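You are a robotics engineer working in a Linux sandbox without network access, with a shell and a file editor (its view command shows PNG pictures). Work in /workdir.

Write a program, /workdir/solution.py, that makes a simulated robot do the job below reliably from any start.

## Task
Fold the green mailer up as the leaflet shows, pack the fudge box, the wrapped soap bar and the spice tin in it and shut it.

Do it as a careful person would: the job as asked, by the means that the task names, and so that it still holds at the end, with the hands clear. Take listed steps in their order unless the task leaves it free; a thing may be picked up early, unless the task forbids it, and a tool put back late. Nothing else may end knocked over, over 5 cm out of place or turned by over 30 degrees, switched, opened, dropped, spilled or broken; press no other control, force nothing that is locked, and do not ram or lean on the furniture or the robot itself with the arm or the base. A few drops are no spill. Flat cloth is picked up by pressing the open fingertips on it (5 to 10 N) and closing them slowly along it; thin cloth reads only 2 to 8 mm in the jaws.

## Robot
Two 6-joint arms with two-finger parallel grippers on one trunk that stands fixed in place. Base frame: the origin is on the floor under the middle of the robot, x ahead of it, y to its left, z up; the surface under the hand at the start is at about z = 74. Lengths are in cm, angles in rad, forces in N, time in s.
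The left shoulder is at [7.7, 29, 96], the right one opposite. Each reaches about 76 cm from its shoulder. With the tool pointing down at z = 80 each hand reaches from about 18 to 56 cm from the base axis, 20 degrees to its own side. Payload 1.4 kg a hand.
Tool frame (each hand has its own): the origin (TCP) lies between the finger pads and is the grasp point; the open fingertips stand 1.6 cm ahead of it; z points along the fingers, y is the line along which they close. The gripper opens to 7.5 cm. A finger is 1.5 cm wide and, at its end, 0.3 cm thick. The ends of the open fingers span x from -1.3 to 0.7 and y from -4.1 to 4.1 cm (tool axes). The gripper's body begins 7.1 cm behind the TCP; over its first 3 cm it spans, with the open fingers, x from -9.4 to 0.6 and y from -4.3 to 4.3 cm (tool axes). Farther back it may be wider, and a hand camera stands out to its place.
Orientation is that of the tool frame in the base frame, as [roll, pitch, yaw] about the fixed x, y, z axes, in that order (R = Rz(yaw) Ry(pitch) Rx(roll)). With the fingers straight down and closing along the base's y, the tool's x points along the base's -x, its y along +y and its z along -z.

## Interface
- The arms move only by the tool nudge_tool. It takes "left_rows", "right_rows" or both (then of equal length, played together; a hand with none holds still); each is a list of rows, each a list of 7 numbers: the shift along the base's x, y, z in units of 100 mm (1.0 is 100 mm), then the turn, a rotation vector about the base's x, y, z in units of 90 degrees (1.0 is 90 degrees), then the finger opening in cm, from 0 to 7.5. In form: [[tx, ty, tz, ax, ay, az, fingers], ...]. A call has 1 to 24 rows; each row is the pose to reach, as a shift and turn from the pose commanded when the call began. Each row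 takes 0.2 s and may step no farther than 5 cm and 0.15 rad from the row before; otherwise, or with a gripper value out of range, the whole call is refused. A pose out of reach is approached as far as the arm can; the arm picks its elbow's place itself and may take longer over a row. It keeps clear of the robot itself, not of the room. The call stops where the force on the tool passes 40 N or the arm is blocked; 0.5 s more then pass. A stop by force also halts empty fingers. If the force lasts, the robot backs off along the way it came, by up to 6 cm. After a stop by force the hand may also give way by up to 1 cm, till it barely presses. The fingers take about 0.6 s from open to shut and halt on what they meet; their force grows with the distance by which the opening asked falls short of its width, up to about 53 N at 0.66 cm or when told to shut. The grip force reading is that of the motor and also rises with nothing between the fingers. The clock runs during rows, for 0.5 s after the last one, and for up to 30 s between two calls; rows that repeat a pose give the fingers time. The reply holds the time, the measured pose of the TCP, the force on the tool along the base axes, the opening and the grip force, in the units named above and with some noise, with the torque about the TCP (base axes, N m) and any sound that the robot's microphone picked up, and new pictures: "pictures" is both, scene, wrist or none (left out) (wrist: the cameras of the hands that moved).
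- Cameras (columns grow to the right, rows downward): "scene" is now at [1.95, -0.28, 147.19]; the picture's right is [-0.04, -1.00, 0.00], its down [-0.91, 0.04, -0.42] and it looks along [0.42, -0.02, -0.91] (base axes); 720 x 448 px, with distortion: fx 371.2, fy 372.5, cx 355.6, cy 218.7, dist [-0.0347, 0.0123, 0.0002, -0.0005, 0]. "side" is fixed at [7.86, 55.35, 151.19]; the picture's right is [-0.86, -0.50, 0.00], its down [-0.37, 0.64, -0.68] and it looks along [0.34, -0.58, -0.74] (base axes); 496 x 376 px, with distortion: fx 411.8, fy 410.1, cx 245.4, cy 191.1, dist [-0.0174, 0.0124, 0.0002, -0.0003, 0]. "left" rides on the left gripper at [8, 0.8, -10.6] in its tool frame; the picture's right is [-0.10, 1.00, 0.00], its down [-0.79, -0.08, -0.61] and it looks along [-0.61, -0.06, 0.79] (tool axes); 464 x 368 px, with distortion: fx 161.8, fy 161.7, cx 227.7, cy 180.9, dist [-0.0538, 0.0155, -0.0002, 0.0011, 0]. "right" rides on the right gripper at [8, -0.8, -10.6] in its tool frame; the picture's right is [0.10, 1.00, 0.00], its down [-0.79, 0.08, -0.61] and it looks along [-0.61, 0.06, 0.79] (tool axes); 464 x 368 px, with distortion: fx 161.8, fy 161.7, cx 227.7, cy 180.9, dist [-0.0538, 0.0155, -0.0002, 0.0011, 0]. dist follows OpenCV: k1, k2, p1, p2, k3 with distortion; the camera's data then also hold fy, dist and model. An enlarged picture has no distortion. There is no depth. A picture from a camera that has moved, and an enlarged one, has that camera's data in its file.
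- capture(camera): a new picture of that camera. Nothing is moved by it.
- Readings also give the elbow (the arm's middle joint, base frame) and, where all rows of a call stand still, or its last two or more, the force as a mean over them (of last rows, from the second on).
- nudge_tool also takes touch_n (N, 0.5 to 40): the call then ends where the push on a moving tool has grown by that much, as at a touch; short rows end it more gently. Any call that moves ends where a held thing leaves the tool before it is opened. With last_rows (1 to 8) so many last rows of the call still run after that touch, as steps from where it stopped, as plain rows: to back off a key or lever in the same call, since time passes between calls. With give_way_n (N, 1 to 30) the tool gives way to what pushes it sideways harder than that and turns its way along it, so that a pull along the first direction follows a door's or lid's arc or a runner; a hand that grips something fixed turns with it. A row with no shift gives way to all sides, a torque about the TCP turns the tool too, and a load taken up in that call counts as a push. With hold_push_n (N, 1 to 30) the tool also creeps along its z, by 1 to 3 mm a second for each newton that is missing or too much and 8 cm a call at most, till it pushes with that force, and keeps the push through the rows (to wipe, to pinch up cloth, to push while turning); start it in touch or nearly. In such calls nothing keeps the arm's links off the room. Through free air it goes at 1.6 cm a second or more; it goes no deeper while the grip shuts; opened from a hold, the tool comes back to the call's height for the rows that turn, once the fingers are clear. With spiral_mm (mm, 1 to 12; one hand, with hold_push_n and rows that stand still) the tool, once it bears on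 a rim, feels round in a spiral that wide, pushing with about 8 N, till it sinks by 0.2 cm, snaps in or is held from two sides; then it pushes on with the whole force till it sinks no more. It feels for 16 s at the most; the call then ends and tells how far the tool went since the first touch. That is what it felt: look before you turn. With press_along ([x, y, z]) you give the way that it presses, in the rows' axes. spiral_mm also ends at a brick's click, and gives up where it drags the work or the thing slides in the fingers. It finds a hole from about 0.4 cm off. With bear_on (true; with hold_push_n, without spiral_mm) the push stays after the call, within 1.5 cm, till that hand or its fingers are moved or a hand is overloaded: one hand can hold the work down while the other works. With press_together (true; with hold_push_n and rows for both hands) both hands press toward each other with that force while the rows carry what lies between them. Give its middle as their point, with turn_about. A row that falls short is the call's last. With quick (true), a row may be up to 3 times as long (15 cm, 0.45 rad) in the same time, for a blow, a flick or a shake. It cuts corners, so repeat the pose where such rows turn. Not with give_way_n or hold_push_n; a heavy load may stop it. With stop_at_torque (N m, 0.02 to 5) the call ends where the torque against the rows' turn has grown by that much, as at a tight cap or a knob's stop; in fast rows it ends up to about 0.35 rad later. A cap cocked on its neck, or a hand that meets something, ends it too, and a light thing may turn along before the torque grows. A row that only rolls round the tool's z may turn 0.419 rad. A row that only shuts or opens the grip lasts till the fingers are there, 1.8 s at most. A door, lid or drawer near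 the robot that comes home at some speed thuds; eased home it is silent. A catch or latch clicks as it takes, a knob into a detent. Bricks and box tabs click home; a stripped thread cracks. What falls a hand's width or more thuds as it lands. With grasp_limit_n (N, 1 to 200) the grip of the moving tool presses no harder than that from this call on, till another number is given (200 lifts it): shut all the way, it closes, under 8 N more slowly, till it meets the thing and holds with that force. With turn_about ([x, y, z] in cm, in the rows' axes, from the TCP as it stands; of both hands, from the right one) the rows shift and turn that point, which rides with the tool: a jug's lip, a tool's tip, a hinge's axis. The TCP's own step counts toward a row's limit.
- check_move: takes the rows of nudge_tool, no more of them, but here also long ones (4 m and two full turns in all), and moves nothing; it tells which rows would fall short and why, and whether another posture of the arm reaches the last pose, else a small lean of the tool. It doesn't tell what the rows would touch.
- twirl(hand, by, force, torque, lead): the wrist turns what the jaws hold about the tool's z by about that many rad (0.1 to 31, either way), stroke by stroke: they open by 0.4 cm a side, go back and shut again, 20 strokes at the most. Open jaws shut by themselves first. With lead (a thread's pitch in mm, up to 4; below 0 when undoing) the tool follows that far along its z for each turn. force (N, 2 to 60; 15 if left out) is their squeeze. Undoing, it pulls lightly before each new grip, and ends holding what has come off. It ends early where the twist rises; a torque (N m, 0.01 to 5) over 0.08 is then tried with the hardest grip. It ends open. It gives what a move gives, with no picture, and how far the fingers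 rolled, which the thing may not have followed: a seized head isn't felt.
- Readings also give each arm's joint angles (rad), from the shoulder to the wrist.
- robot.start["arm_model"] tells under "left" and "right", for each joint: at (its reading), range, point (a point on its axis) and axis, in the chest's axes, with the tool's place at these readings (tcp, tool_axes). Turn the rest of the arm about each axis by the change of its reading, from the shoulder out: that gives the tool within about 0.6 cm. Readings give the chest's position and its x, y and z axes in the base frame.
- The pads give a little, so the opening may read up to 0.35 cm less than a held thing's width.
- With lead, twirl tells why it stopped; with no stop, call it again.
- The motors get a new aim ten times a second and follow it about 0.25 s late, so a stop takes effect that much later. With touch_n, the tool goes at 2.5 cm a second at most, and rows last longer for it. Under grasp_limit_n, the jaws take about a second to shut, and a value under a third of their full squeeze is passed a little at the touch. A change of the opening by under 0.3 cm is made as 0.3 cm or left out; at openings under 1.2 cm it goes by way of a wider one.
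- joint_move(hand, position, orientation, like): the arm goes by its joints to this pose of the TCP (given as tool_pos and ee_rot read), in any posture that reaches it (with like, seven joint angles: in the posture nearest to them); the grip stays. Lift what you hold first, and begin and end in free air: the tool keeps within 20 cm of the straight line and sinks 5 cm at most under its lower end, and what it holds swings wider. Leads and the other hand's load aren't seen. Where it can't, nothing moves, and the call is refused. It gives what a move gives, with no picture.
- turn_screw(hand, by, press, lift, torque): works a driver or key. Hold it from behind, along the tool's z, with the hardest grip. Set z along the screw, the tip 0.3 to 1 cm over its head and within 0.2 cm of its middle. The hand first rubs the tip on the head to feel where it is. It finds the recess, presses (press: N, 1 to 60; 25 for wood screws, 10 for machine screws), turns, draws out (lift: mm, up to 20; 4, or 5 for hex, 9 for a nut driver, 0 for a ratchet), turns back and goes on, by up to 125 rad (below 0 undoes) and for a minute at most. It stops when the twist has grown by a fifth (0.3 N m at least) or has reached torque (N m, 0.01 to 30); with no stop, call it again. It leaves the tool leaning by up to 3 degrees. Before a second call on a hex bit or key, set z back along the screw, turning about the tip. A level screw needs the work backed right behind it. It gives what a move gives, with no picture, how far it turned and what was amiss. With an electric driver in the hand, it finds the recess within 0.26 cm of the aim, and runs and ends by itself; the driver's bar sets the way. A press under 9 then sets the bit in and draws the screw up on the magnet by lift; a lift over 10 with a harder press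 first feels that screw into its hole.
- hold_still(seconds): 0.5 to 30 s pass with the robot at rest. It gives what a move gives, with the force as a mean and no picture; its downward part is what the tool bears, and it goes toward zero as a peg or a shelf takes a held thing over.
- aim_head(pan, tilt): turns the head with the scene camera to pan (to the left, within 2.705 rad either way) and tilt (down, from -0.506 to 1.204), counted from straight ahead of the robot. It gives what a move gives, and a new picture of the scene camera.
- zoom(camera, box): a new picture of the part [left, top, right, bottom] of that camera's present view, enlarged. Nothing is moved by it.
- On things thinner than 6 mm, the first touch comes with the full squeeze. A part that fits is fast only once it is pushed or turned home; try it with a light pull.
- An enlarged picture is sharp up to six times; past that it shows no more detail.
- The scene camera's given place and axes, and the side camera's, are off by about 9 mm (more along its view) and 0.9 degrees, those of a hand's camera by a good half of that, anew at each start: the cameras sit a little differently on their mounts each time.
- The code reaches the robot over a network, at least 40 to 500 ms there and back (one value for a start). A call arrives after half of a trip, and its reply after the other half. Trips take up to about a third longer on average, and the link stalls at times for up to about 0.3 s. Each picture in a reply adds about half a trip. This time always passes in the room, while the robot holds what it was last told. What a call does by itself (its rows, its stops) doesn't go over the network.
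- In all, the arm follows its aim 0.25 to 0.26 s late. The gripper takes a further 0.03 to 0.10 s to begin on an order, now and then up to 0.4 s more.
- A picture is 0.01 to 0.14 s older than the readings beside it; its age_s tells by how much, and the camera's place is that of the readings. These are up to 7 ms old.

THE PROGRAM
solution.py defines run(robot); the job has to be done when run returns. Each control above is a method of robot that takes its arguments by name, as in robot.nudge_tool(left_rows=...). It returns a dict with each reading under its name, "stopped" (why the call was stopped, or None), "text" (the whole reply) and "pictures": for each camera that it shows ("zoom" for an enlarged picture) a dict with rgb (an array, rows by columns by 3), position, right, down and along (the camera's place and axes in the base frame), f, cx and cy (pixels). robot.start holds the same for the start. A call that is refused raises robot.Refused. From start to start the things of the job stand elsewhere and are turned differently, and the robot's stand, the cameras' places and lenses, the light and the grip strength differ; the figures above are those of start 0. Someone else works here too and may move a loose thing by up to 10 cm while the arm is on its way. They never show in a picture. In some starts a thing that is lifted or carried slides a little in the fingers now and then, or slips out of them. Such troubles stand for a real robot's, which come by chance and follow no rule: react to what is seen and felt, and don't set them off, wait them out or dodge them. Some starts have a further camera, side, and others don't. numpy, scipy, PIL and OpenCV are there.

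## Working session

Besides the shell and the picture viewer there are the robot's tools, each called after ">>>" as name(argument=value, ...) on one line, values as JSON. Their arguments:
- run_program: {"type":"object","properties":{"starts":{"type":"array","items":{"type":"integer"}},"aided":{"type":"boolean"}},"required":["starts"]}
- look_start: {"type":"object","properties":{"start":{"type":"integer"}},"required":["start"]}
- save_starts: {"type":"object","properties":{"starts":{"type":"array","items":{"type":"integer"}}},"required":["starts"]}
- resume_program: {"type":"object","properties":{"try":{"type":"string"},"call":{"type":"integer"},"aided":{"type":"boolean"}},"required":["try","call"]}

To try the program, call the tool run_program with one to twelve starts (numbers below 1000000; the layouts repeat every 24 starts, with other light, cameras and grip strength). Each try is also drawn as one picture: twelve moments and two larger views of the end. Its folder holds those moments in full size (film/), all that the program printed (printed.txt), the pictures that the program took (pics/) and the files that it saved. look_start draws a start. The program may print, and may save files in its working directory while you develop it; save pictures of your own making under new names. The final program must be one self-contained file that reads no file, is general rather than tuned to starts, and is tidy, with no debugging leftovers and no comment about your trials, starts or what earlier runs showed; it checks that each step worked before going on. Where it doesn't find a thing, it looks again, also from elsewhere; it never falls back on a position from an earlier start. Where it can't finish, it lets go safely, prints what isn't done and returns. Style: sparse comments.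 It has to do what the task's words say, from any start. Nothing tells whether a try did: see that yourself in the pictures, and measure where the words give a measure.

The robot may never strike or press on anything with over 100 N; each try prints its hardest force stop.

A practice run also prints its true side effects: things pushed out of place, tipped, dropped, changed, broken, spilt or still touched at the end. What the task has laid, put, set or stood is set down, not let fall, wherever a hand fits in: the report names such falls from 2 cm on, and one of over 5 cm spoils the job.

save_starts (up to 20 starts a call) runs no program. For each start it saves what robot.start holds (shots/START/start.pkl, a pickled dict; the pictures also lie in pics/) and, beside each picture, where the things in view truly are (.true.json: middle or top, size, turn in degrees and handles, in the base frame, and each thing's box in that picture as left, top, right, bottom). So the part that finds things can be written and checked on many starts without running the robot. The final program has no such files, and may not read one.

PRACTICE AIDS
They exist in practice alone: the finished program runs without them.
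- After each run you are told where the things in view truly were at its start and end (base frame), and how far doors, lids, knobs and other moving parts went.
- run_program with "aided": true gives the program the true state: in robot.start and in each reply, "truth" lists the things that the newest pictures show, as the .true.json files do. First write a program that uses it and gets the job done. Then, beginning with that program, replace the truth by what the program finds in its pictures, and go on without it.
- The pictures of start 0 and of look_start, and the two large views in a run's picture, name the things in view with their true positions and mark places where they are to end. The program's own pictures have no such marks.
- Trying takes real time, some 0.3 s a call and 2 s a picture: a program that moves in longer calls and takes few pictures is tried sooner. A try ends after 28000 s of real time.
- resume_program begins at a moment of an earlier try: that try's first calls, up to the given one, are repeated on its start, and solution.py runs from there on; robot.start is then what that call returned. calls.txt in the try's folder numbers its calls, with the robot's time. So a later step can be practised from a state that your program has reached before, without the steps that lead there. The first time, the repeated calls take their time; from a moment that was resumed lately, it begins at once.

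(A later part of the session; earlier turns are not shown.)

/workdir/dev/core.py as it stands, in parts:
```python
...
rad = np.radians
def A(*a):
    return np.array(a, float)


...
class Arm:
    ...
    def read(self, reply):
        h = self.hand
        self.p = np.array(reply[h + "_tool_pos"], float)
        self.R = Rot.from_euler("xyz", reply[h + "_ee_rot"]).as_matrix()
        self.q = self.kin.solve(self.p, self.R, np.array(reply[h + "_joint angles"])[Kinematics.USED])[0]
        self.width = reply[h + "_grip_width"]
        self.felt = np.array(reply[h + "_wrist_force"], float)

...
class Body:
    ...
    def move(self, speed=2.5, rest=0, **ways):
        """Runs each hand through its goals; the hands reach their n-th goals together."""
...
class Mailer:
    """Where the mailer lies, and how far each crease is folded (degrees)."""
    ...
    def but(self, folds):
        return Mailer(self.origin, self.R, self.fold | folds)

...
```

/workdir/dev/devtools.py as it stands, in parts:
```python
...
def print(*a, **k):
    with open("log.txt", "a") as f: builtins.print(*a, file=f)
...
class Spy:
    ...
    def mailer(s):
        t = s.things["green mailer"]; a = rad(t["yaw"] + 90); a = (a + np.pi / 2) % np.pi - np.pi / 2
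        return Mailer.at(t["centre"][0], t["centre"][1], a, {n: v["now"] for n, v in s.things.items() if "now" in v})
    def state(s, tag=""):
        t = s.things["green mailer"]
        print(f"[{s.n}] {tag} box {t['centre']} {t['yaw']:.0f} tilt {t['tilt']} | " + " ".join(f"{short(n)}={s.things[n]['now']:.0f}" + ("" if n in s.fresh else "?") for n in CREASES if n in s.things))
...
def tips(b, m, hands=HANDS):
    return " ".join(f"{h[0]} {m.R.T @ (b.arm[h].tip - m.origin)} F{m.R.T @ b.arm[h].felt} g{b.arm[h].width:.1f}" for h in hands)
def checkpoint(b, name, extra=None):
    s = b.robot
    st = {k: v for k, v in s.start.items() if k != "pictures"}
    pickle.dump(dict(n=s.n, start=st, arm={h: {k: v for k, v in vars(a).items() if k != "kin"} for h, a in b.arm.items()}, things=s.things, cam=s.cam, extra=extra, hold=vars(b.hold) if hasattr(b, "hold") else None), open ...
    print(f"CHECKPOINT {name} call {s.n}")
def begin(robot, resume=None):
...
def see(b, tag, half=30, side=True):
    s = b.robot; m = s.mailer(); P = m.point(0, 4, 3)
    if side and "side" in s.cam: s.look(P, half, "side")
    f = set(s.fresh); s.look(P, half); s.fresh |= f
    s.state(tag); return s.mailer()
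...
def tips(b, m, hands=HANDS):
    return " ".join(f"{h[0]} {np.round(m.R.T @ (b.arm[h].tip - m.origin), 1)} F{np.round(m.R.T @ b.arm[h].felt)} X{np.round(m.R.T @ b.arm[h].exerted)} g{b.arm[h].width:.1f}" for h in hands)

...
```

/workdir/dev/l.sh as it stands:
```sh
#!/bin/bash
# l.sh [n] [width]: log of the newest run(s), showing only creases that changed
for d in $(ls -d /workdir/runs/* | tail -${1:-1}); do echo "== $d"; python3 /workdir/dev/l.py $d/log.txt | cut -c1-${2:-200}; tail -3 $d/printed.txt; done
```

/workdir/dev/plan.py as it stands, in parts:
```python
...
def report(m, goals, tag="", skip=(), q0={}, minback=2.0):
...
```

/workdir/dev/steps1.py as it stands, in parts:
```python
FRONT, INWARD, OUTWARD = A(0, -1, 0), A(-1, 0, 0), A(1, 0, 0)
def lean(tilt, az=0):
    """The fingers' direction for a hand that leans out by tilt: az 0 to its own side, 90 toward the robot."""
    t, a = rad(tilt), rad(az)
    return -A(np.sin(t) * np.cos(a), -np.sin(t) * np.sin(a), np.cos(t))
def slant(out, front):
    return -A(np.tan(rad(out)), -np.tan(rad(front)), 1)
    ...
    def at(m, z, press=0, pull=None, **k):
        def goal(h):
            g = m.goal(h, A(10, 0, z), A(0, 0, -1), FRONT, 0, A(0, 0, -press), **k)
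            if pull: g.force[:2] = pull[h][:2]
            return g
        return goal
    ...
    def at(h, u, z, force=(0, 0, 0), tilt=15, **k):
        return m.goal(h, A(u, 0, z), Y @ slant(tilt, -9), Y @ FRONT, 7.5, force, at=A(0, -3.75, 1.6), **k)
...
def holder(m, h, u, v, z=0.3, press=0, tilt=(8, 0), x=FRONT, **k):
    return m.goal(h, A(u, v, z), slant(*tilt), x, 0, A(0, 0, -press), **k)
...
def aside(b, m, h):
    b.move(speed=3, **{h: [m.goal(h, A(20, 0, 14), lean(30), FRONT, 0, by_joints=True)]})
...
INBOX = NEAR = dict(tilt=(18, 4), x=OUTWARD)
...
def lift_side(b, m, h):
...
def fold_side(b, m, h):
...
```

```bash
cd /workdir; cat dev/steps1.py
```

```text
FRONT, INWARD, OUTWARD = A(0, -1, 0), A(-1, 0, 0), A(1, 0, 0)
def lean(tilt, az=0):
    """The fingers' direction for a hand that leans out by tilt: az 0 to its own side, 90 toward the robot."""
    t, a = rad(tilt), rad(az)
    return -A(np.sin(t) * np.cos(a), -np.sin(t) * np.sin(a), np.cos(t))
def slant(out, front):
    return -A(np.tan(rad(out)), -np.tan(rad(front)), 1)
def pad(m, h, u, z, tilt, push=0, press=0, grip=7.5, **k):
    return m.goal(h, A(u, 0, z), lean(tilt), FRONT, grip, A(-push, 0, -press), at=A(0, -grip / 2, 1.6), **k)
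def wall_grip(m, h, depth, grip, slope=45, beta=10, **k):
    w = A(np.cos(rad(slope)), 0, np.sin(rad(slope)))
    return m.goal(h, A(16.5, 0, 0.3) + w * (6 - depth), -w * np.cos(rad(beta)) + A(0, 1, 0) * np.sin(rad(beta)), FRONT, grip, **k)
def pitched(m, deg, lift):
    pivot = A(0, 5.65 if deg > 0 else -5.65, 0); R = rot([1, 0, 0], -rad(deg))
    return Mailer(m.origin + m.R @ (pivot - R @ pivot + A(0, 0, lift)), m.R @ R, m.fold)
def park(b):
    b.move(speed=4, **{h: [Goal(A(27, -SIDE[h] * 40, 98), DOWN, 0, by_joints=True)] for h in HANDS})
def seq(*gs): return {h: [g(h) for g in gs] for h in HANDS}
def drag(b, m, to):
    def at(m, z, press=0, pull=None, **k):
        def goal(h):
            g = m.goal(h, A(10, 0, z), A(0, 0, -1), FRONT, 0, A(0, 0, -press), **k)
            if pull: g.force[:2] = pull[h][:2]
            return g
        return goal
    b.move(speed=4, **seq(at(m, 6, by_joints=True)))
    b.move(speed=1.5, rest=1, **seq(at(m, 0.3), at(m, 0.3, 5)))
    n = 5
    for s in list(np.arange(1, n + 1) / n) + [1.1]:
        k = Mailer.at(*(m.origin + (to.origin - m.origin) * s)[:2], m.turn + (to.turn - m.turn) * s)
        b.move(speed=1.5, **seq(at(k, 0.3, 5, {h: b.arm[h].exerted for h in HANDS})))
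    b.move(speed=1.5, **seq(at(k, 0.3), at(k, 5)))
def squeeze(b, m):
    Y = rot([0, 0, 1], rad(9))
    def at(h, u, z, force=(0, 0, 0), tilt=15, **k):
        return m.goal(h, A(u, 0, z), Y @ slant(tilt, -9), Y @ FRONT, 7.5, force, at=A(0, -3.75, 1.6), **k)
    def tip(h): return A(SIDE[h], 1, 1) * (m.R.T @ (b.arm[h].p + b.arm[h].R @ A(0, -3.75 * SIDE[h], 1.6) - m.origin))
    b.move(speed=3, **seq(lambda h: at(h, 24.1, 4, by_joints=True)))
    b.move(speed=1, rest=1, **seq(lambda h: at(h, 24.1, 0), lambda h: at(h, 24.1, 0, (0, 0, -6))))
    z0 = {h: tip(h)[2] for h in HANDS}; assert max(z0.values()) < 1
    b.move(speed=1, **seq(*[lambda h, u=u, f=f, d=d: at(h, u, z0[h], (-f, 0, -d)) for u, f, d in ((24.1, 0, 1), (22.5, 2, 1.5), (22.5, 6, 2), (22.5, 11, 4))]))
    u0 = {h: tip(h)[0] for h in HANDS}
    print("squeeze", z0, u0)
    def arc(h, deg, push):
        a = rad(deg); along, normal = A(np.cos(a), 0, np.sin(a)), A(-np.sin(a), 0, np.cos(a))
        return at(h, u0[h] - 6.4 * (1 - along[0]), z0[h] + 6.4 * along[2], normal * min(1.2, deg / 10) * (push > 0) - along * push, min(15, 85 - deg))
    b.move(speed=1.5, **seq(*[lambda h, d=d, f=f: arc(h, d, f) for d, f in ((8, 11), (18, 11), (30, 10), (42, 9), (55, 8), (70, 7), (85, 6))]))
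    print("lifted", tips(b, m)); b.robot.state()
    b.move(speed=1.5, **seq(lambda h: arc(h, 85, 0), lambda h: pad(m, h, 17.5, 8, 5), lambda h: pad(m, h, 23, 7, 20)))
    print("released", tips(b, m)); b.robot.state()
def take_walls(b, m):
    b.move(speed=2, **seq(lambda h: wall_grip(m, h, -1, 7.5, 50, -12), lambda h: wall_grip(m, h, 4.2, 7.5, 58, -12)))
    b.move(speed=0.7, **seq(lambda h: wall_grip(m, h, 4.2, 7.5, 58, -12), lambda h: wall_grip(m, h, 4.2, 4, 58, -12), lambda h: wall_grip(m, h, 4.2, 0, 58, -12)), rest=2)
    print("gripped", tips(b, m)); b.robot.state()
def brake(b, edge, y=0):
    def hold(x, pitch, lift, slope, beta, grip=0):
        return lambda h: wall_grip(pitched(Mailer.at(x, y), pitch, lift), h, 4.2, grip, slope, beta)
    x0, x1 = max(31, edge + 13), max(37.5, edge + 16)
    b.move(speed=1.5, **seq(*[hold(np.interp(p, [0, 58], [x0, x1]), -p, np.interp(p, [0, 25, 58], [0.3, -1.3, -1.0]), 50, -12) for p in (0, 12, 25, 42, 58)]))
    print(tips(b, pitched(Mailer.at(x1, y), -58, -1))); see(b, "nose", side=False)
    x2 = max(30, edge + 8)
    b.move(speed=1.5, **seq(hold((x1 + x2) / 2, -30, 1, 50, -12), hold(x2, 0, 0, 55, -12)))
    b.fingers(left=1.5, right=1.5, rest=2)
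    b.move(speed=1.5, **seq(hold(x2, 0, 0, 55, 12, 1.5)))
    b.fingers(left=0, right=0, rest=2); b.robot.state()
    b.move(speed=1.5, **seq(*[hold(x2 - p / 25, p, np.interp(p, [0, 25], [0, -0.8]), 65, 12) for p in (0, 15, 33, 52)]))
    print(tips(b, pitched(Mailer.at(x2 - 2, y), 52, -0.8))); b.robot.state()
    x3 = max(32.5, edge + 15)
    b.move(speed=1.5, **seq(hold(x2, 25, 1, 60, 12), hold(x3, 0, 0.3, 42, 12)))
    b.fingers(left=2.5, right=2.5, rest=2)
    m = Mailer.at(x3, y)
    b.move(speed=2, **seq(lambda h: wall_grip(m, h, 2, 3.5, 42, 12), lambda h: wall_grip(m, h, -4, 4, 45, 12)))
def holder(m, h, u, v, z=0.3, press=0, tilt=(8, 0), x=FRONT, **k):
    return m.goal(h, A(u, v, z), slant(*tilt), x, 0, A(0, 0, -press), **k)
def hold_down(b, m, h, u, v, press=22, **k):
    b.move(speed=3, **{h: [holder(m, h, u + 12, v - 3, 14, by_joints=True, **k), holder(m, h, u, v - 1, 11, **k), holder(m, h, u, v, 2, **k)]})
    b.move(speed=1, **{h: [holder(m, h, u, v, 0.3, 0, **k), holder(m, h, u, v, 0.3, press, **k)]})
    b.hold = holder(m, h, u, v, 0.3, press, **k)
def let_up(b, h, z=12):
    g = b.hold
    b.move(speed=2, **{h: [Goal(g.p, g.R), Goal(g.p - g.R[:, 2] * z, g.R)]})
def raised(g, dz, **k): return Goal(g.p + A(0, 0, dz), g.R, g.grip, **k)
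def backed(g, d, **k): return Goal(g.p - g.R[:, 2] * d, g.R, g.grip, **k)
def aside(b, m, h):
    b.move(speed=3, **{h: [m.goal(h, A(20, 0, 14), lean(30), FRONT, 0, by_joints=True)]})
def stroke(m, h, tip, z, x, grip, normal, force, extra=(0, 0, 0), **k):
    g = m.goal(h, tip, z, x, grip, extra, **k)
    g.normal, g.need = m.R @ (normal * A(SIDE[h], 1, 1)), force
    return g
def sweep(b, m, h, path, legs, speed=1.2):
    gain = 1
    for leg in legs:
        goals, holds = [path(d) for d in leg], []
        for g in goals:
            g.force = g.force + g.normal * g.need * gain
            holds.append(Goal(b.hold.p, b.hold.R, 0, b.hold.force - g.force * A(0.6, 0.6, 0)))
        b.move(speed=speed, **{h: goals, OTHER[h]: holds})
        if g.need: gain = np.clip(b.arm[h].exerted @ g.normal / g.need, 0.8, 1.8)
        print(leg, f"gain {gain:.1f}", tips(b, m)); b.robot.state()
def slack(g): return Goal(g.p, g.R, g.grip)
def front_sweep(m, h, deg, gap=0, **k):
    a = rad(deg); along, normal = A(0, -np.cos(a), np.sin(a)), A(0, np.sin(a), np.cos(a))
    hinge = A(5, -5.65, 0.15); tilt = np.interp(deg, [60, 150], [18, 8]); below = min(1.6, 6.3 * np.sin(rad(m.fold["front"])))
    tip = hinge + along * 6.3 + below * A(0, np.tan(rad(tilt)), -1) if deg < 72 else hinge + along * 4.65 - normal * 0.2
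    grip = np.interp(deg, [50, 100], [7.5, 4])
    return stroke(m, h, tip - A(0, gap, 0), slant(np.interp(deg, [20, 110], [14, 27]), tilt), OUTWARD, grip, normal,
                  np.interp(deg - m.fold["front"], [0, 15, 60, 80], [0, 4.2, 4.5, 5.5]), -along * np.interp(deg, [30, 60], [6, 0]), at=A(0, grip / 2, 1.6), **k)
def back_sweep(m, h, deg, r=13, u=None, gap=0, **k):
    a = rad(deg); along, normal = A(0, np.cos(a), np.sin(a)), A(0, -np.sin(a), np.cos(a))
    off = np.interp(deg, [20, 70, 110], [2.6, 1.2, 0.6]) + gap; tilt = np.interp(deg, [20, 70, 120, 160], [58, 55, 40, 25])
    az = np.interp(deg, [20, 60, 110, 150], [5, -10, -10, 0]); u = u or np.interp(deg, [20, 70, 120], [10.5, 7, 3])
    tip = A(u, 5.65, 0.15) + along * r - normal * off; tip[2] = max(tip[2], 1.5)
    return stroke(m, h, tip, lean(tilt, az), FRONT, 0, normal, 27 / r, **k)
def fold_front(b, m):
    hold_down(b, m, "left", 4, 1.2, 28, tilt=(18, 0))
    m = see(b, "held", side=False); d0 = m.fold["front"]
    g = slack(front_sweep(m, "right", d0, 1.8))
    b.move(speed=3, right=[raised(g, 9, by_joints=True), g])
    sweep(b, m, "right", lambda d: front_sweep(m, "right", d), ((d0, 27, 38), (50, 62), (72, 85), (100, 115), (130, 142)), 1)
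    see(b, "front flat")
    g = slack(front_sweep(m, "right", 73, 1.5))
    b.move(speed=2, right=[slack(front_sweep(m, "right", d)) for d in (120, 90, 73)] + [g, raised(g, 8)])
    aside(b, m, "right"); let_up(b, "left")
def raise_back(b, m):
    hold_down(b, m, "left", 5.5, -2.5, 22, tilt=(5, 3), x=OUTWARD)
    m = see(b, "held", side=False); d0 = m.fold["back"]
    g = slack(back_sweep(m, "right", d0, u=16.5, gap=0.3))
    b.move(speed=3, right=[raised(g, 12, by_joints=True), g])
    def path(d): return back_sweep(m, "right", d, u=np.interp(d, [20, 60], [9, 6.5]))
    b.move(speed=1.5, right=[slack(path(d0))])
    sweep(b, m, "right", path, ((35, 50), (65, 80), (92, 102)))
    g = slack(back_sweep(m, "right", 48, u=18))
    b.move(speed=2.5, right=[slack(path(d)) for d in (85, 65, 48)] + [g, raised(g, 5)])
    aside(b, m, "right"); let_up(b, "left")
def fold_back(b, m):
    hold_down(b, m, "left", 15.6, -1, 22, tilt=(32, 0))
    m = see(b, "held", side=False); d0 = m.fold["back"]
    g = slack(back_sweep(m, "right", d0 + 5, 11, u=17, gap=1))
    b.move(speed=3, right=[raised(g, 5, by_joints=True), g])
    def path(d): return back_sweep(m, "right", d, np.interp(d, [60, 80, 110, 150], [11, 13, 13, 9.5]))
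    sweep(b, m, "right", path, ((d0 + 5, 75, 90), (105, 120), (135, 147)))
    see(b, "back flat")
    g = slack(back_sweep(m, "right", 72, 11, u=17))
    b.move(speed=2.5, right=[slack(path(d)) for d in (135, 115, 95, 72)] + [g])
    aside(b, m, "right"); let_up(b, "left")
def shove(b, m, to):
    hold_down(b, m, "left", 0, 0, 6)
    for s in (0.35, 0.7, 1, 1):
        b.hold = g = holder(Mailer(m.origin + (to - m.origin) * s, m.R), "left", 0, 0, press=6); g.force[:2] = b.arm["left"].exerted[:2]
        b.move(speed=1.5, left=[g])
    let_up(b, "left")
def ear_sweep(m, h, wall, deg, d=3.8, gap=0, give=1, **k):
    s = 1 if wall == "back" else -1
    w = rad(m.fold[wall] + np.interp(deg, [0, 20, 60, 100, 140], [0, 10, 8, 0, -8]) * give); e = rad(deg)
    up, inner = A(0, s * np.cos(w), np.sin(w)), A(0, -s * np.sin(w), np.cos(w))
    along, normal = OUTWARD * np.cos(e) + inner * np.sin(e), inner * np.cos(e) - OUTWARD * np.sin(e)
    tip = A(9.5, s * 5.65, 0.15) + up * 2.2 + along * d - normal * (0.6 + gap)
    if wall == "back":
        z, x = slant(np.interp(deg, [0, 90], [42, 33]), np.interp(deg, [-30, 10, 90], [-15, 0, 36])), FRONT
    else:
        a = rad(np.clip(deg, 30, 90))
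        z, x = slant(np.interp(deg, [-30, 0, 90], [5, 10, 25]), np.interp(deg, [0, 90], [10, 12])), A(-np.cos(a), -np.sin(a), 0)
    return stroke(m, h, tip, z, x, 0, normal, 2, **k)
def fold_ear(b, m, h, wall):
    g = slack(ear_sweep(m, h, wall, 0, gap=1.5))
    b.move(speed=3, **{h: [backed(g, 8, by_joints=True), g]})
    sweep(b, m, h, lambda d: ear_sweep(m, h, wall, d), ((0, 20, 45), (70, 90), (115, 135, 146)))
    see(b, "ear flat", 18)
    gs = [slack(ear_sweep(m, h, wall, d, give=0)) for d in (120, 95, 70)]
    b.move(speed=2, **{h: gs + [backed(gs[-1], 8)]})
INBOX = NEAR = dict(tilt=(18, 4), x=OUTWARD)
def shove(b, m, to, u=5, **k):
    hold_down(b, m, "left", u, -0.5, 6, **k)
    for s in (0.35, 0.7, 1, 1):
        b.hold = g = holder(Mailer(m.origin + (to - m.origin) * s, m.R), "left", u, -0.5, press=6, **k); g.force[:2] = b.arm["left"].exerted[:2]
        b.move(speed=1.5, left=[g])
def uz(deg): return A(np.cos(rad(deg)), 0, np.sin(rad(deg)))
def tilted(out, front):
    R = rot([0, 1, 0], rad(out)) @ rot([1, 0, 0], rad(front))
    return R @ A(0, 0, -1), R @ FRONT
def lift_side(b, m, h):
    def at(deg, slope, d, grip, need=0):
        tip = A(9.8, 0, 0.15) + uz(deg) * 6.77 + uz(slope) * d
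        return m.goal(h, tip, *tilted(90 - slope, 25), grip, uz(deg + 90) * need)
    g = at(0, 44, 8, 5)
    b.move(speed=3, **{h: [raised(g, 5, by_joints=True), g]})
    b.move(speed=1.5, rest=3, **{h: [at(0, 46, 5, 4.5), at(0, 48, 2.8, 1.5), at(0, 48, 2.8, 0)]}); print(tips(b, m)); b.robot.state()
    b.move(speed=1.5, **{h: [at(d, s, 2.8, 0, 2) for d, s in ((10, 50), (30, 60), (50, 70), (70, 82), (92, 92))]}); print(tips(b, m)); b.robot.state()
    b.move(speed=2, **{h: [at(70, 82, 2.8, 0), at(50, 75, 2.8, 0), at(50, 75, 2.8, 4), at(50, 75, 8, 4.5)]}); print(tips(b, m)); b.robot.state()
def fold_side(b, m, h):
    def at(u, z, out, grip, fu=0, fz=0):
        return m.goal(h, A(u, -0.6, z), *tilted(out, 27), grip, A(fu, 0, fz), at=A(0, -grip / 2, 1.6))
    b.move(speed=3, **{h: [at(23, 9, 40, 4.5), at(20.5, 3.5, 55, 4.5)]})
    for leg in ([(13.2, 3.4, 55, 4.5, -1.5, 0)], [(11.5, 4.4, 42, 4.5, -2, -1)], [(10.1, 4.6, 28, 4.5, -2, -2)], [(10.1, 4, 10, 4.5, -1, -4)], [(10.1, 3, 3, 3.8, 0, -4)], [(10.1, 2.2, 0, 2.5, 0, -3)], [(10.1, 2.2, 0, 0.5, 0, -2)] * 3):
        b.move(speed=1, **{h: [at(*p) for p in leg]}); print(tips(b, m)); b.robot.state()
    see(b, "pinched", 18); checkpoint(b, "pinched")
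    b.move(speed=1, **{h: [at(10.8, 2.2, 0, 2.5), at(10.8, 10, 0, 2.5)]})

def fold_front(b, m):
    hold_down(b, m, "left", 4, 1.2, 28, tilt=(18, 0))
    m = see(b, "held", side=False); d0 = m.fold["front"]
    g = slack(front_sweep(m, "right", d0, 1.8))
    b.move(speed=3, right=[raised(g, 9, by_joints=True), g])
    sweep(b, m, "right", lambda d: front_sweep(m, "right", d), ((d0, 27, 38), (50, 62), (72, 85), (100, 115), (130, 142)), 1)
    def press(d, f):
        g = front_sweep(m, "right", d); g.force = m.R @ A(0, 0.1 * f, -f); return g
    b.move(right=[press(142, 10)]); let_up(b, "left")
    b.move(speed=1, rest=5, right=[press(150, 20), press(158, 27)]); print(tips(b, m)); b.robot.state()
    g = slack(front_sweep(m, "right", 80, 1.5))
    b.move(speed=2, right=[press(145, 8)] + [slack(front_sweep(m, "right", d)) for d in (120, 100, 80)] + [g, raised(g, 8)])
    aside(b, m, "right")
def back_press(m, d, r, f):
    a = rad(d); return holder(m, "right", 3, 5.65 + r * np.cos(a), 0.5 + r * np.sin(a), f, tilt=(15, -3))
def fold_back(b, m):
    hold_down(b, m, "left", 15.6, -1, 22, tilt=(32, 0))
    m = see(b, "held", side=False); d0 = m.fold["back"]
    g = slack(back_sweep(m, "right", d0 + 5, 11, u=17, gap=1))
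    b.move(speed=3, right=[raised(g, 5, by_joints=True), g])
    def path(d): return back_sweep(m, "right", d, np.interp(d, [60, 80, 110, 135], [11, 13, 13, 9.5]))
    sweep(b, m, "right", path, ((d0 + 5, 75, 90), (105, 120, 135)))
    b.move(speed=1, rest=1, right=[back_press(m, 138, 7, 2), back_press(m, 139, 4.6, 3)]); print(tips(b, m)); b.robot.state()
    b.move(speed=1, rest=6, right=[back_press(m, 145, 5, 18), back_press(m, 150, 5, 24)]); print(tips(b, m)); b.robot.state()
    see(b, "back flat")
    g = slack(back_sweep(m, "right", 80, 11, u=17))
    b.move(speed=2, right=[back_press(m, 140, 4.8, 4), back_press(m, 132, 8, 0)] + [slack(path(d)) for d in (115, 95, 80)] + [g])
    aside(b, m, "right"); let_up(b, "left")
def fold_ear(b, m, h, wall):
    e0 = m.fold[f"{h} {wall} ear"]
    g = slack(ear_sweep(m, h, wall, e0, gap=1.5))
    b.move(speed=3, **{h: [backed(g, 8, by_joints=True), g]})
    sweep(b, m, h, lambda d: ear_sweep(m, h, wall, d), ((e0, 20, 45), (70, 90, 115, 135)))
    gs = [slack(ear_sweep(m, h, wall, d, give=0)) for d in (115, 90, 65)]
    b.move(speed=2, **{h: gs + [backed(gs[-1], 8)]})
def nudge_walls(b, m, h):
    def front(v, z=4.5, f=0): return m.goal(h, A(6, v, z), slant(20, 10), FRONT, 0, A(0, f, 0))
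    b.move(speed=3, **{h: [front(-10, 11), front(-10)]})
    b.move(speed=1.5, **{h: [front(-5.3, f=2)]}); print(tips(b, m)); b.robot.state()
    b.move(speed=2.5, **{h: [front(-8), front(-8, 11)]})
    g = slack(back_sweep(m, h, 62, 10, u=18))
    b.move(speed=3, **{h: [raised(g, 2, by_joints=True), slack(back_sweep(m, h, 62, 10, u=8))]})
    b.move(speed=1.5, **{h: [back_sweep(m, h, d, 11, u=8) for d in (75, 93)]}); print(tips(b, m)); b.robot.state()
    b.move(speed=2.5, **{h: [slack(back_sweep(m, h, 72, 11, u=8)), slack(back_sweep(m, h, 72, 11, u=19))]})
```

```bash
cd /workdir; ls runs | tail -5; ls runs/044_start7 runs/044_start7/pics; dev/l.sh 1 220; ls pics; cat dev/plan.py dev/t3.py dev/mont.py dev/rect.py
```

```text
040_start7
041_start7
042_start7
043_start7
044_start7
runs/044_start7:
calls.txt
ck_back.pkl
ck_ears.pkl
ck_held.pkl
film
film.png
log.pkl
log.txt
pics
printed.txt
solution.py

runs/044_start7/pics:
097_zoom.json
097_zoom.png
102_zoom.json
102_zoom.png
110_zoom.json
110_zoom.png
111_zoom.json
111_zoom.png
117_zoom.json
117_zoom.png
118_zoom.json
118_zoom.png
127_zoom.json
127_zoom.png
130_zoom.json
130_zoom.png
131_zoom.json
131_zoom.png
137_zoom.json
137_zoom.png
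143_zoom.json
143_zoom.png
150_zoom.json
150_zoom.png
151_zoom.json
151_zoom.png
== /workdir/runs/044_start7
[75] held box [32.4, 0.8, 74.4] -84 tilt 0 | front=82 back=42 LO=-3 LT=2 LI=37 LFE=-13 RO=-2 RT=2 RI=40 RFE=-13
 IK miss right 0.79 [49.54 -15.83 86.21] [0.03 1.27 0.59 1.5 0.61 -0.25] 
((47.37572092421297), 75, 90) gain 0.8 l [-16.3 -1.4 -0.4] F[-0 -2 22] X[0 2 -19] g0.0 r [5.4 6.1 12.7] F[-0 4 -0] X[1 -1 1] g0.0 [77] box [32.4, 0.8, 74.5] -84 tilt 0 | back=90 lid=4 RW=20
(105, 120, 135) gain 0.8 l [-16.3 -1.4 -0.4] F[-1 -1 24] X[0 1 -18] g0.0 r [3.3 -0.9 7 ] F[-0 3 1] X[-1 -1 -1] g0.0 [78] box [32.3, 0.8, 74.2] -84 tilt 0 | back=136 lid=6 LO=0
l [-16.3 -1.4 -0.4] F[0 1 24] X[0 1 -18] g0.0 r [3 1.8 4.4] F[1 -3 8] X[-1 1 -7] g0.0 [79] box [32.3, 0.8, 74.1] -84 tilt 0 | back=138 lid=1 LT=0 LBE=-4 RBE=-4
l [-16.3 -1.4 -0.4] F[-0 -1 23] X[0 1 -18] g0.0 r [3 1 3.4] F[-0 -1 23] X[-0 0 -26] g0.0 [80] | back=148 LBE=-24 RBE=-24
[82] back flat | LBE=-29 RBE=-29
[88] back box [32.3, 0.8, 74.3] -84 tilt 0 | back=85 LBE=-14 RBE=-14 RW=17
CHECKPOINT back call 88 [96] shoved box [36.7, -0.5, 74.4] -85 tilt 0 | back=79 LO=-2
[99] held box [36.7, -0.5, 74.1] -85 tilt 0 | LO=0
CHECKPOINT held call 99 
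(-14.1, 20, 45) gain 0.8 l [-5.4 -1.1 0.2] F[-2 -2 26] X[1 1 -20] g0.0 r [12.5 1.5 1.8] F[1 2 -1] X[-1 1 2] g0.0 [101] | RO=0 RBE=58
(70, 90, 115, 135) gain 1.5 l [-5.6 -1.3 0.1] F[-1 -1 25] X[0 0 -20] g0.0 r [7.6 3.5 3.2] F[2 -2 1] X[-2 2 -1] g0.0 [102] box [36.7, -0.6, 74.1] -85 tilt 0 | back=70 RBE=128
[104] ear | RBE=65
(-13.2, 20, 45) gain 0.8 l [-5.6 -1.2 0.1] F[-2 -1 26] X[1 -0 -20] g0.0 r [12.3 -3 2.5] F[0 -3 0] X[-0 1 1] g0.0 [106] | front=90 RFE=50
(70, 90, 115, 135) gain 0.8 l [-5.6 -1.1 0.2] F[-1 -1 26] X[1 1 -20] g0.0 r [7.3 -3.4 3 ] F[0 2 -0] X[-1 -1 0] g0.0 [107] | front=79 RFE=140
[109] ears | RFE=71
CHECKPOINT ears call 109 
l [-5.6 -1 0.2] F[-2 -1 22] X[0 1 -20] g0.0 r [6.1 -7.1 4.7] F[2 -9 6] X[-1 5 -3] g0.0 [111] | front=93
 IK miss right 4.63 [50.17 -18.79 85.22] [-0.02 1.54 0.07 1.5 0.66 -0.36] 
 IK miss right 22.07 [49.3 -8.83 83.22] [0.17 2.02 0.07 1.5 0.6 -0.11] 
 >>[114] stopped in row 12 (right hand): the arm was blocked (hand on something outside); the commanded pose is now the measured one [116] ABORT | front=87 back=62 lid=-2 LBE=-10 RW=14

    see(b, "ABORT"); raise RuntimeError("stopped")
                     ^^^^^^^^^^^^^^^^^^^^^^^^^^^^^
RuntimeError: stopped
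all.png
leaf.png
m.png
import pickle, sys
exec(open('/workdir/dev/core.py').read())
np.set_printoptions(precision=2, suppress=True, linewidth=200)
S0 = pickle.load(open('/workdir/shots/0/start.pkl', 'rb'))
KIN = {h: Kinematics(S0["arm_model"][h], np.array(S0["chest position"])) for h in HANDS}
PROF = np.array([(1.6, -0.7, 0.3), (0.7, -1.35, 0.42), (-1.2, -2.9, 0.75), (-3.5, -5.0, 1.4), (-5, -6.8, 2.1), (-6.5, -9.4, 2.7)])
def cloud(g, hand):
    """points, radii, distance behind the tip"""
    P = []
    for z in np.r_[1.6, 1.1, np.arange(0.5, -6.6, -0.7)]:
        x0 = np.interp(-z, -PROF[:, 0], PROF[:, 1]); t = np.interp(-z, -PROF[:, 0], PROF[:, 2])
        for x in np.linspace(x0, 0.6, int((0.6 - x0) / 0.9) + 2):
            for s in (-1, 1):
                P += [(x, s * (g / 2 + t), z, 0)] + ([(x, s * g / 2, z, 0)] if g > 0.5 or x in (x0, 0.6) else [])
    w = max(5, g / 2 + 2.7)
    for x in np.linspace(-9.6, 0.8, 9):
        for y in np.linspace(-w, w, 8):
            for z in (-7.1, -8.5, -10): P.append((x, y, z, 0))
    for z in np.arange(-11, -18, -2.): P.append((-4.4, 0, z, 3.2))
    for x in np.arange(-1, 8, 1.): P.append((x, 0, -12.8, 0.7))
    P.append((8.7, -0.8 * SIDE[hand], -11.7, 2.2))
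    return np.array(P)
_C = {}
def hand_cloud(hand, p, R, g, q=None):
    c = _C.get((g, hand))
    if c is None: c = _C[(g, hand)] = cloud(g, hand)
    P = c[:, :3] @ R.T + p; r = c[:, 3]; back = 1.6 - c[:, 2]
    if q is not None:
        pts = KIN[hand].chain(q)[2]
        ex = [(pts[5] + R[:, 2] * -3.6, 4.2), (pts[3] + (pts[5] - pts[3]) * 0.35, 4.5), (pts[3], 4.5)] + [(pts[2] + (pts[3] - pts[2]) * s, 4) for s in (0, .2, .4, .6, .8)]
        P = np.vstack([P, [e[0] for e in ex]]); r = np.r_[r, [e[1] for e in ex]]; back = np.r_[back, [25] * len(ex)]
    return P, r, back
def panel_dist(P, name, placed):
    """distance to the card, and signed height over its plane"""
    R, t = placed[name]; L = (P - t) @ R; poly = np.array([p for p in PANELS[name][3] if not (name == "front" and abs(p[0]) < 2)])
    e = np.roll(poly, -1, 0) - poly; d = L[:, None, :2] - poly
    s = np.clip((d * e).sum(2) / (e * e).sum(1), 0, 1); dd = np.linalg.norm(d - s[..., None] * e, axis=2).min(1)
    inside = (e[:, 0] * d[..., 1] - e[:, 1] * d[..., 0] >= 0).all(1)
    return np.hypot(np.where(inside, 0, dd), L[:, 2]) - 0.15, L[:, 2], inside
def margin(hand, q):
    K = KIN[hand]; m = np.minimum(q - K.range[:, 0], K.range[:, 1] - q); m[2] = min(m[2], q[2] - 0.45)
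    return m
def report(m, goals, tag="", skip=(), q0={}, minback=2.0):
    placed = m.placed(); out = tag; C = {}
    for h, g in goals.items():
        q, e = KIN[h].solve(g.p, g.R, q0.get(h, KIN[h].at))
        if e > 0.05: q, e = KIN[h].solve(g.p, g.R, KIN[h].at)
        q0[h] = q
        P, r, back = C[h] = hand_cloud(h, g.p, g.R, g.grip or 0, q)
        sel = back > minback; mm = margin(h, q)
        d = sorted(((panel_dist(P[sel], n, placed)[0] - r[sel]).min(), n) for n in PANELS if n not in skip)
        low = back > 6; keep = (back > 6) & (P[:, 2] - r < 93) & (np.arange(len(P)) < len(P) - 5)
        out += f" | {h[0]} ik{e:.1f} j{mm.argmin()}:{mm.min():.2f} tab{(P[low, 2] - r[low]).min() - 74:.1f} x{(P[keep, 0] - r[keep]).min() if keep.any() else 99:.0f}..{(P[:, 0] + r).max():.0f} " + ",".join(f"{n}:{v:.1f}" for v, n in d[:2])
    if len(C) == 2:
        (P, r, _), (Q, s, _) = C.values()
        out += f" | hands {(np.linalg.norm(P[:, None] - Q, axis=2) - r[:, None] - s).min():.1f}"
    print(out)
def draw(m, goals, eye=(1, 0.0, -1), size=420, scale=7.5):
    F = frame(eye, [0, -1, 0] if abs(unit(eye)[1]) < 0.9 else [1, 0, 0]); F = np.stack([F[:, 0], np.cross(F[:, 2], F[:, 0]), F[:, 2]], 1)
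    if F[2, 1] > 0: F = F * A(-1, -1, 1)
    c = m.point(0, 2, 7); im = np.full((size, size, 3), 235, np.uint8); items = []
    pr = lambda P: (P - c) @ F
    for n, (R, t) in m.placed().items():
        Q = pr(np.c_[PANELS[n][3], np.zeros(len(PANELS[n][3]))] @ R.T + t); items.append((Q[:, 2].mean(), 'p', Q, abs(R[:, 2] @ unit([.3, .5, 1]))))
    for h, g in goals.items():
        P, r, _ = hand_cloud(h, g.p, g.R, g.grip or 0, KIN[h].solve(g.p, g.R, KIN[h].at)[0])
        items += [(q[2], 's', q, (rr, h)) for q, rr in zip(pr(P), r)]
    for _, k, Q, a in sorted(items, key=lambda i: -i[0]):
        if k == 'p':
            pp = (Q[:, :2] * scale + size / 2).astype(np.int32); cv2.fillPoly(im, [pp], (60, int(110 + 100 * a), 60)); cv2.polylines(im, [pp], True, (0, 0, 0))
        else: cv2.circle(im, tuple((Q[:2] * scale + size / 2).astype(int)), max(1, int(a[0] * scale)), (200, 60, 0) if a[1] == 'left' else (0, 60, 200), 1)
    return im
exec(open('/workdir/dev/plan.py').read()); exec(open('/workdir/dev/steps1.py').read())
m=Mailer.at(31.5,0,0,{'front':82,'lid':7,'left inner':40,'right inner':40})
for d,r in ((138,7),(139,4.6),(155,4.8),(132,8)):
    k=m.but({'back':d}); report(k,{'left':holder(k,'left',15.6,-1,tilt=(32,0)),'right':back_press(k,d,r,0)},f'B{d}')
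m=Mailer.at(37,0,0,{'front':80,'back':80,'lid':0,'left inner':40,'right inner':40})
H=lambda k:holder(k,'left',5.5,-0.7,**INBOX)
for w in ('back','front'):
  for d,g in ((-25,1.5),(-25,0),(0,0),(90,0),(135,0)):
    k=m.but({f'right {w} ear':d}); report(k,{'left':H(k),'right':ear_sweep(k,'right',w,d,gap=g,give=0)},f'{w}{d}')
for d,u in ((58,18),(58,8),(93,8)):
    k=m.but({'back':d+5}); report(k,{'left':H(k),'right':back_sweep(k,'right',d,11,u=u)},f'N{d}')
import sys
from PIL import Image, ImageDraw
# usage: mont.py out cols width gain files...
out, cols, W, gain = sys.argv[1], int(sys.argv[2]), int(sys.argv[3]), float(sys.argv[4])
fs = sys.argv[5:]
ims = [Image.open(f).convert('RGB') for f in fs]
ims = [m.resize((W, int(m.size[1] * W / m.size[0])), Image.LANCZOS) for m in ims]
H = max(m.size[1] for m in ims)
o = Image.new('RGB', (cols * W, H * ((len(ims) + cols - 1) // cols)))
for i, m in enumerate(ims):
    m = m.point(lambda v: int(255 * (v / 255) ** (1 / gain)))
    ImageDraw.Draw(m).text((3, 3), fs[i].split('/')[-1][:-4], fill=(255, 255, 0))
    o.paste(m, ((i % cols) * W, (i // cols) * H))
o.save(out)
import numpy as np, cv2, json
def loadcam(fn):
    c=json.load(open(fn[:-4]+'.json'))
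    for k in ('position','right','down','along'): c[k]=np.array(c[k],float)
    c['rgb']=cv2.imread(fn)[:,:,::-1].copy(); return c
def proj(c,P):
    d=P-c['position']; z=d@c['along']; x=d@c['right']/z; y=d@c['down']/z
    if c.get('dist') is not None:
        k1,k2,p1,p2,k3=c['dist']; r=x*x+y*y; s=1+k1*r+k2*r*r+k3*r**3
        x,y=x*s+2*p1*x*y+p2*(r+2*x*x), y*s+p1*(r+2*y*y)+2*p2*x*y
    return np.stack([c['cx']+c['f']*x,c['cy']+c.get('fy',c['f'])*y],-1)
def rect(c,O,eu,ev,ur,vr,s):
    u=np.arange(ur[0],ur[1],1/s); v=np.arange(vr[1],vr[0],-1/s)
    P=np.array(O)+u[None,:,None]*np.array(eu)+v[:,None,None]*np.array(ev)
    m=proj(c,P).astype(np.float32)
    return cv2.remap(c['rgb'],m[...,0],m[...,1],cv2.INTER_CUBIC)
```

View /workdir/start0/pics/000_scene.png

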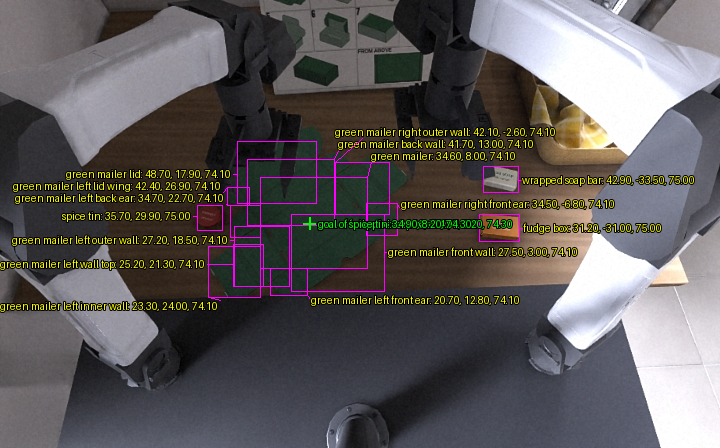

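```bash
cd /workdir; python3 dev/mont.py pics/m.png 2 640 1.5 runs/044_start7/pics/{117,118,137,143}_zoom.png
```

```text
(no output)
```

View /workdir/pics/m.png

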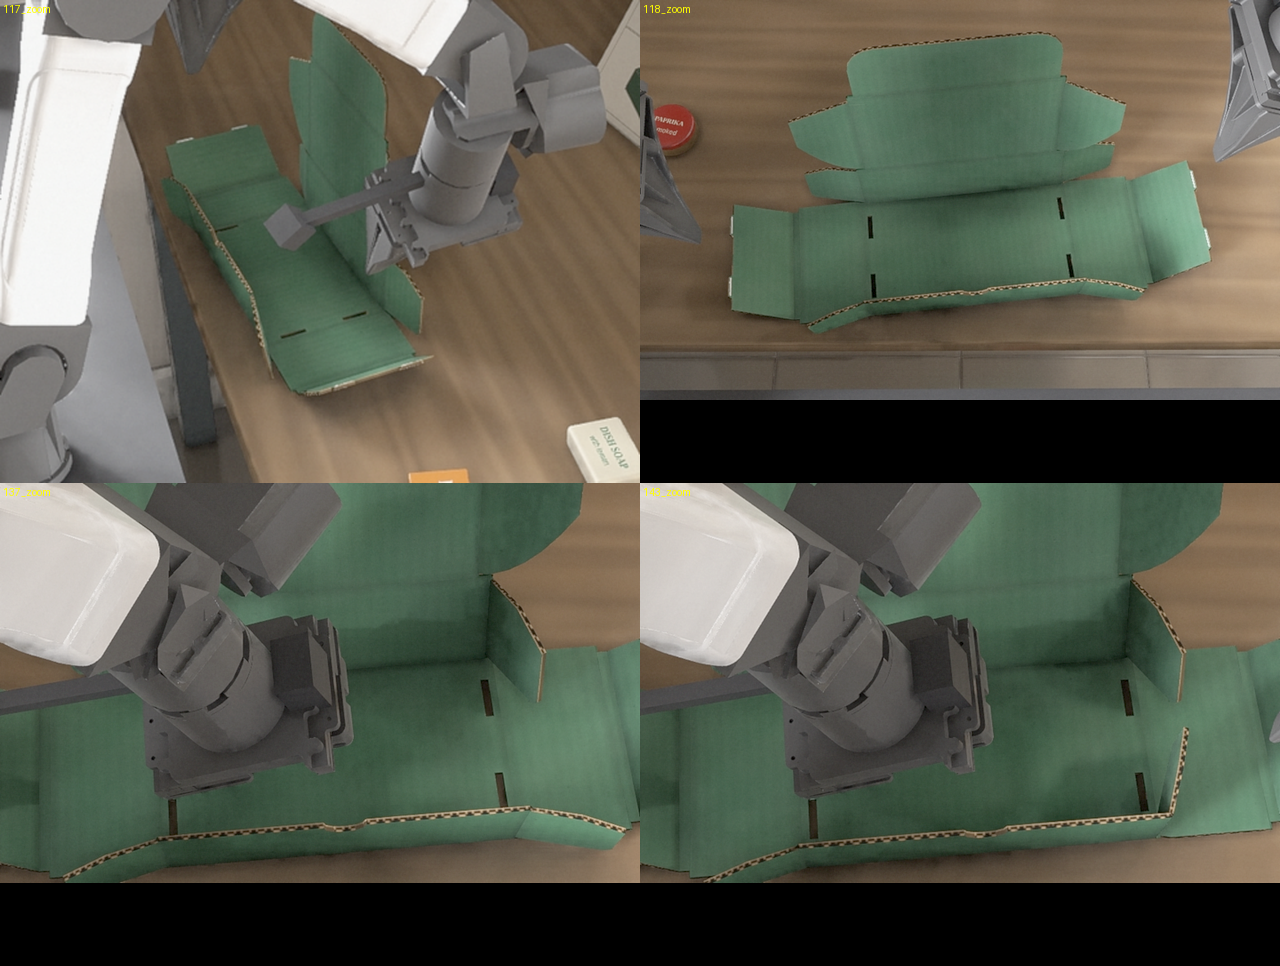

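```bash
cd /workdir; cat >> dev/steps1.py <<'EOF'
def wing_hook(m, h, deg, u=10, r=12, f=0, grip=7.5, **k):
    a = rad(deg); along, normal = A(0, np.cos(a), np.sin(a)), A(0, -np.sin(a), np.cos(a))
    return m.goal(h, A(u, 5.65, 0.15) + along * r - normal * 0.3, lean(68, 10), A(0, 0, 1), grip, normal * f, at=A(0, grip / 2, 1.6), **k)
def nudge_walls(b, m, h):
    def front(v, z=4.5, f=0): return m.goal(h, A(6, v, z), slant(20, 10), FRONT, 0, A(0, f, 0))
    b.move(speed=3, **{h: [front(-10, 11), front(-10)]})
    b.move(speed=1.5, **{h: [front(-5.3, f=2)]}); print(tips(b, m)); b.robot.state()
    b.move(speed=2.5, **{h: [front(-8), front(-8, 11)]})
    aside(b, m, h)
    d0 = m.fold["back"] - 14
    b.move(speed=3, **{h: [wing_hook(m, h, d0, 18, by_joints=True), wing_hook(m, h, d0)]})
    b.move(speed=1.5, **{h: [wing_hook(m, h, d, f=1) for d in (80, 95)]}); print(tips(b, m)); b.robot.state()
    b.move(speed=2.5, **{h: [wing_hook(m, h, 74), wing_hook(m, h, 74, 19)]})
    aside(b, m, h)
EOF
cat > dev/t3.py <<'EOF'
exec(open('/workdir/dev/plan.py').read()); exec(open('/workdir/dev/steps1.py').read())
for x in (33,37,40):
  m=Mailer.at(x,0,0,{'front':80,'back':80,'lid':0,'left inner':40,'right inner':40,'right wing':15,'right back ear':65})
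  H=lambda k:holder(k,'left',5.5,-0.7,**INBOX)
  for d,u,w in ((56,18,70),(56,10,70),(95,10,95),(74,10,87)):
    k=m.but({'back':w}); report(k,{'left':H(k),'right':wing_hook(k,'right',d,u)},f'{x} N{d}')
EOF
python3 dev/t3.py
```

```text
33 N56 | l ik0.0 j2:0.93 tab6.3 x26..37 front:1.6,left front ear:1.9 | r ik0.0 j4:0.35 tab4.2 x33..47 right inner:3.5,right wing:5.9 | hands 15.6
33 N56 | l ik0.0 j2:0.93 tab6.3 x26..37 front:1.6,left front ear:1.9 | r ik2.9 j5:0.04 tab4.2 x30..47 right inner:0.6,right back ear:2.1 | hands 7.7
33 N95 | l ik0.0 j2:0.93 tab6.3 x26..37 lid:0.9,left wing:1.0 | r ik3.7 j5:0.04 tab6.4 x22..39 right wing:0.6,right inner:2.3 | hands 7.6
33 N74 | l ik0.0 j2:0.93 tab6.3 x26..37 front:1.6,left front ear:1.9 | r ik3.2 j5:0.04 tab5.9 x27..44 right inner:1.8,right wing:3.2 | hands 7.5
37 N56 | l ik0.0 j2:1.08 tab6.3 x30..41 front:1.6,left front ear:1.9 | r ik0.0 j4:0.35 tab4.2 x37..51 right inner:3.5,right wing:5.9 | hands 15.6
37 N56 | l ik0.0 j2:1.08 tab6.3 x30..41 front:1.6,left front ear:1.9 | r ik2.6 j5:0.04 tab4.2 x34..51 right inner:0.6,right back ear:2.1 | hands 7.7
37 N95 | l ik0.0 j2:1.08 tab6.3 x30..41 lid:0.9,left wing:1.0 | r ik3.2 j5:0.04 tab6.4 x27..43 right wing:0.6,right inner:2.3 | hands 7.6
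37 N74 | l ik0.0 j2:1.08 tab6.3 x30..41 front:1.6,left front ear:1.9 | r ik2.8 j5:0.04 tab5.9 x31..48 right inner:1.8,right wing:3.2 | hands 7.5
40 N56 | l ik0.0 j5:1.13 tab6.3 x33..44 front:1.6,left front ear:1.9 | r ik0.0 j4:0.35 tab4.2 x40..54 right inner:3.5,right wing:5.9 | hands 15.6
40 N56 | l ik0.0 j5:1.13 tab6.3 x33..44 front:1.6,left front ear:1.9 | r ik2.4 j5:0.04 tab4.2 x38..54 right inner:0.6,right back ear:2.1 | hands 7.7
40 N95 | l ik0.0 j5:1.13 tab6.3 x33..44 lid:0.9,left wing:1.0 | r ik3.0 j5:0.04 tab6.4 x30..46 right wing:0.6,right inner:2.3 | hands 7.6
40 N74 | l ik0.0 j5:1.13 tab6.3 x33..44 front:1.6,left front ear:1.9 | r ik2.6 j5:0.04 tab5.9 x34..51 right inner:1.8,right wing:3.2 | hands 7.5
```

```bash
cd /workdir; sed -i 's/lean(68, 10), A(0, 0, 1), grip, normal \* f/lean(58, 8), A(0.5, -0.6, 1), grip, normal * f/' dev/steps1.py; python3 dev/t3.py | cut -d'|' -f1,3,4
```

```text
33 N56 | r ik0.0 j4:0.52 tab2.5 x33..53 right inner:2.7,right wing:6.8 | hands 19.0
33 N56 | r ik0.0 j4:0.55 tab2.5 x33..53 right inner:2.1,right wing:2.4 | hands 12.5
33 N95 | r ik0.0 j4:0.55 tab4.7 x28..45 right wing:0.4,right inner:1.6 | hands 8.8
33 N74 | r ik0.0 j4:0.55 tab4.2 x33..49 right inner:1.2,right wing:2.4 | hands 10.3
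37 N56 | r ik0.0 j4:0.52 tab2.5 x37..57 right inner:2.7,right wing:6.8 | hands 19.0
37 N56 | r ik0.0 j4:0.55 tab2.5 x37..57 right inner:2.1,right wing:2.4 | hands 12.5
37 N95 | r ik0.0 j4:0.55 tab4.7 x32..49 right wing:0.4,right inner:1.6 | hands 8.8
37 N74 | r ik0.0 j4:0.55 tab4.2 x37..53 right inner:1.2,right wing:2.4 | hands 10.3
40 N56 | r ik0.0 j4:0.52 tab2.5 x40..60 right inner:2.7,right wing:6.8 | hands 19.0
40 N56 | r ik0.0 j4:0.55 tab2.5 x40..60 right inner:2.1,right wing:2.4 | hands 12.5
40 N95 | r ik0.0 j4:0.55 tab4.7 x35..52 right wing:0.4,right inner:1.6 | hands 8.8
40 N74 | r ik0.0 j4:0.55 tab4.2 x40..56 right inner:1.2,right wing:2.4 | hands 10.3
```

```bash
cd /workdir; cat > dev/exp07.py <<'EOF'

def run(robot):
    b, s, _ = begin(robot, ("044_start7", "ears"))
    m = s.mailer()
    nudge_walls(b, m, "right"); m = see(b, "nudged", 18, side=False); checkpoint(b, "nudged")
    lift_side(b, m, "right"); checkpoint(b, "lifted"); fold_side(b, m, "right"); m = see(b, "side", 18); checkpoint(b, "side")
EOF
cat > dev/mk.sh <<'EOF'
#!/bin/bash
cd /workdir; cat dev/core.py dev/devtools.py dev/steps1.py dev/${1:-exp07}.py > solution.py; python3 -m py_compile solution.py
EOF
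chmod +x dev/mk.sh; dev/mk.sh
```

```text
(no output)
```

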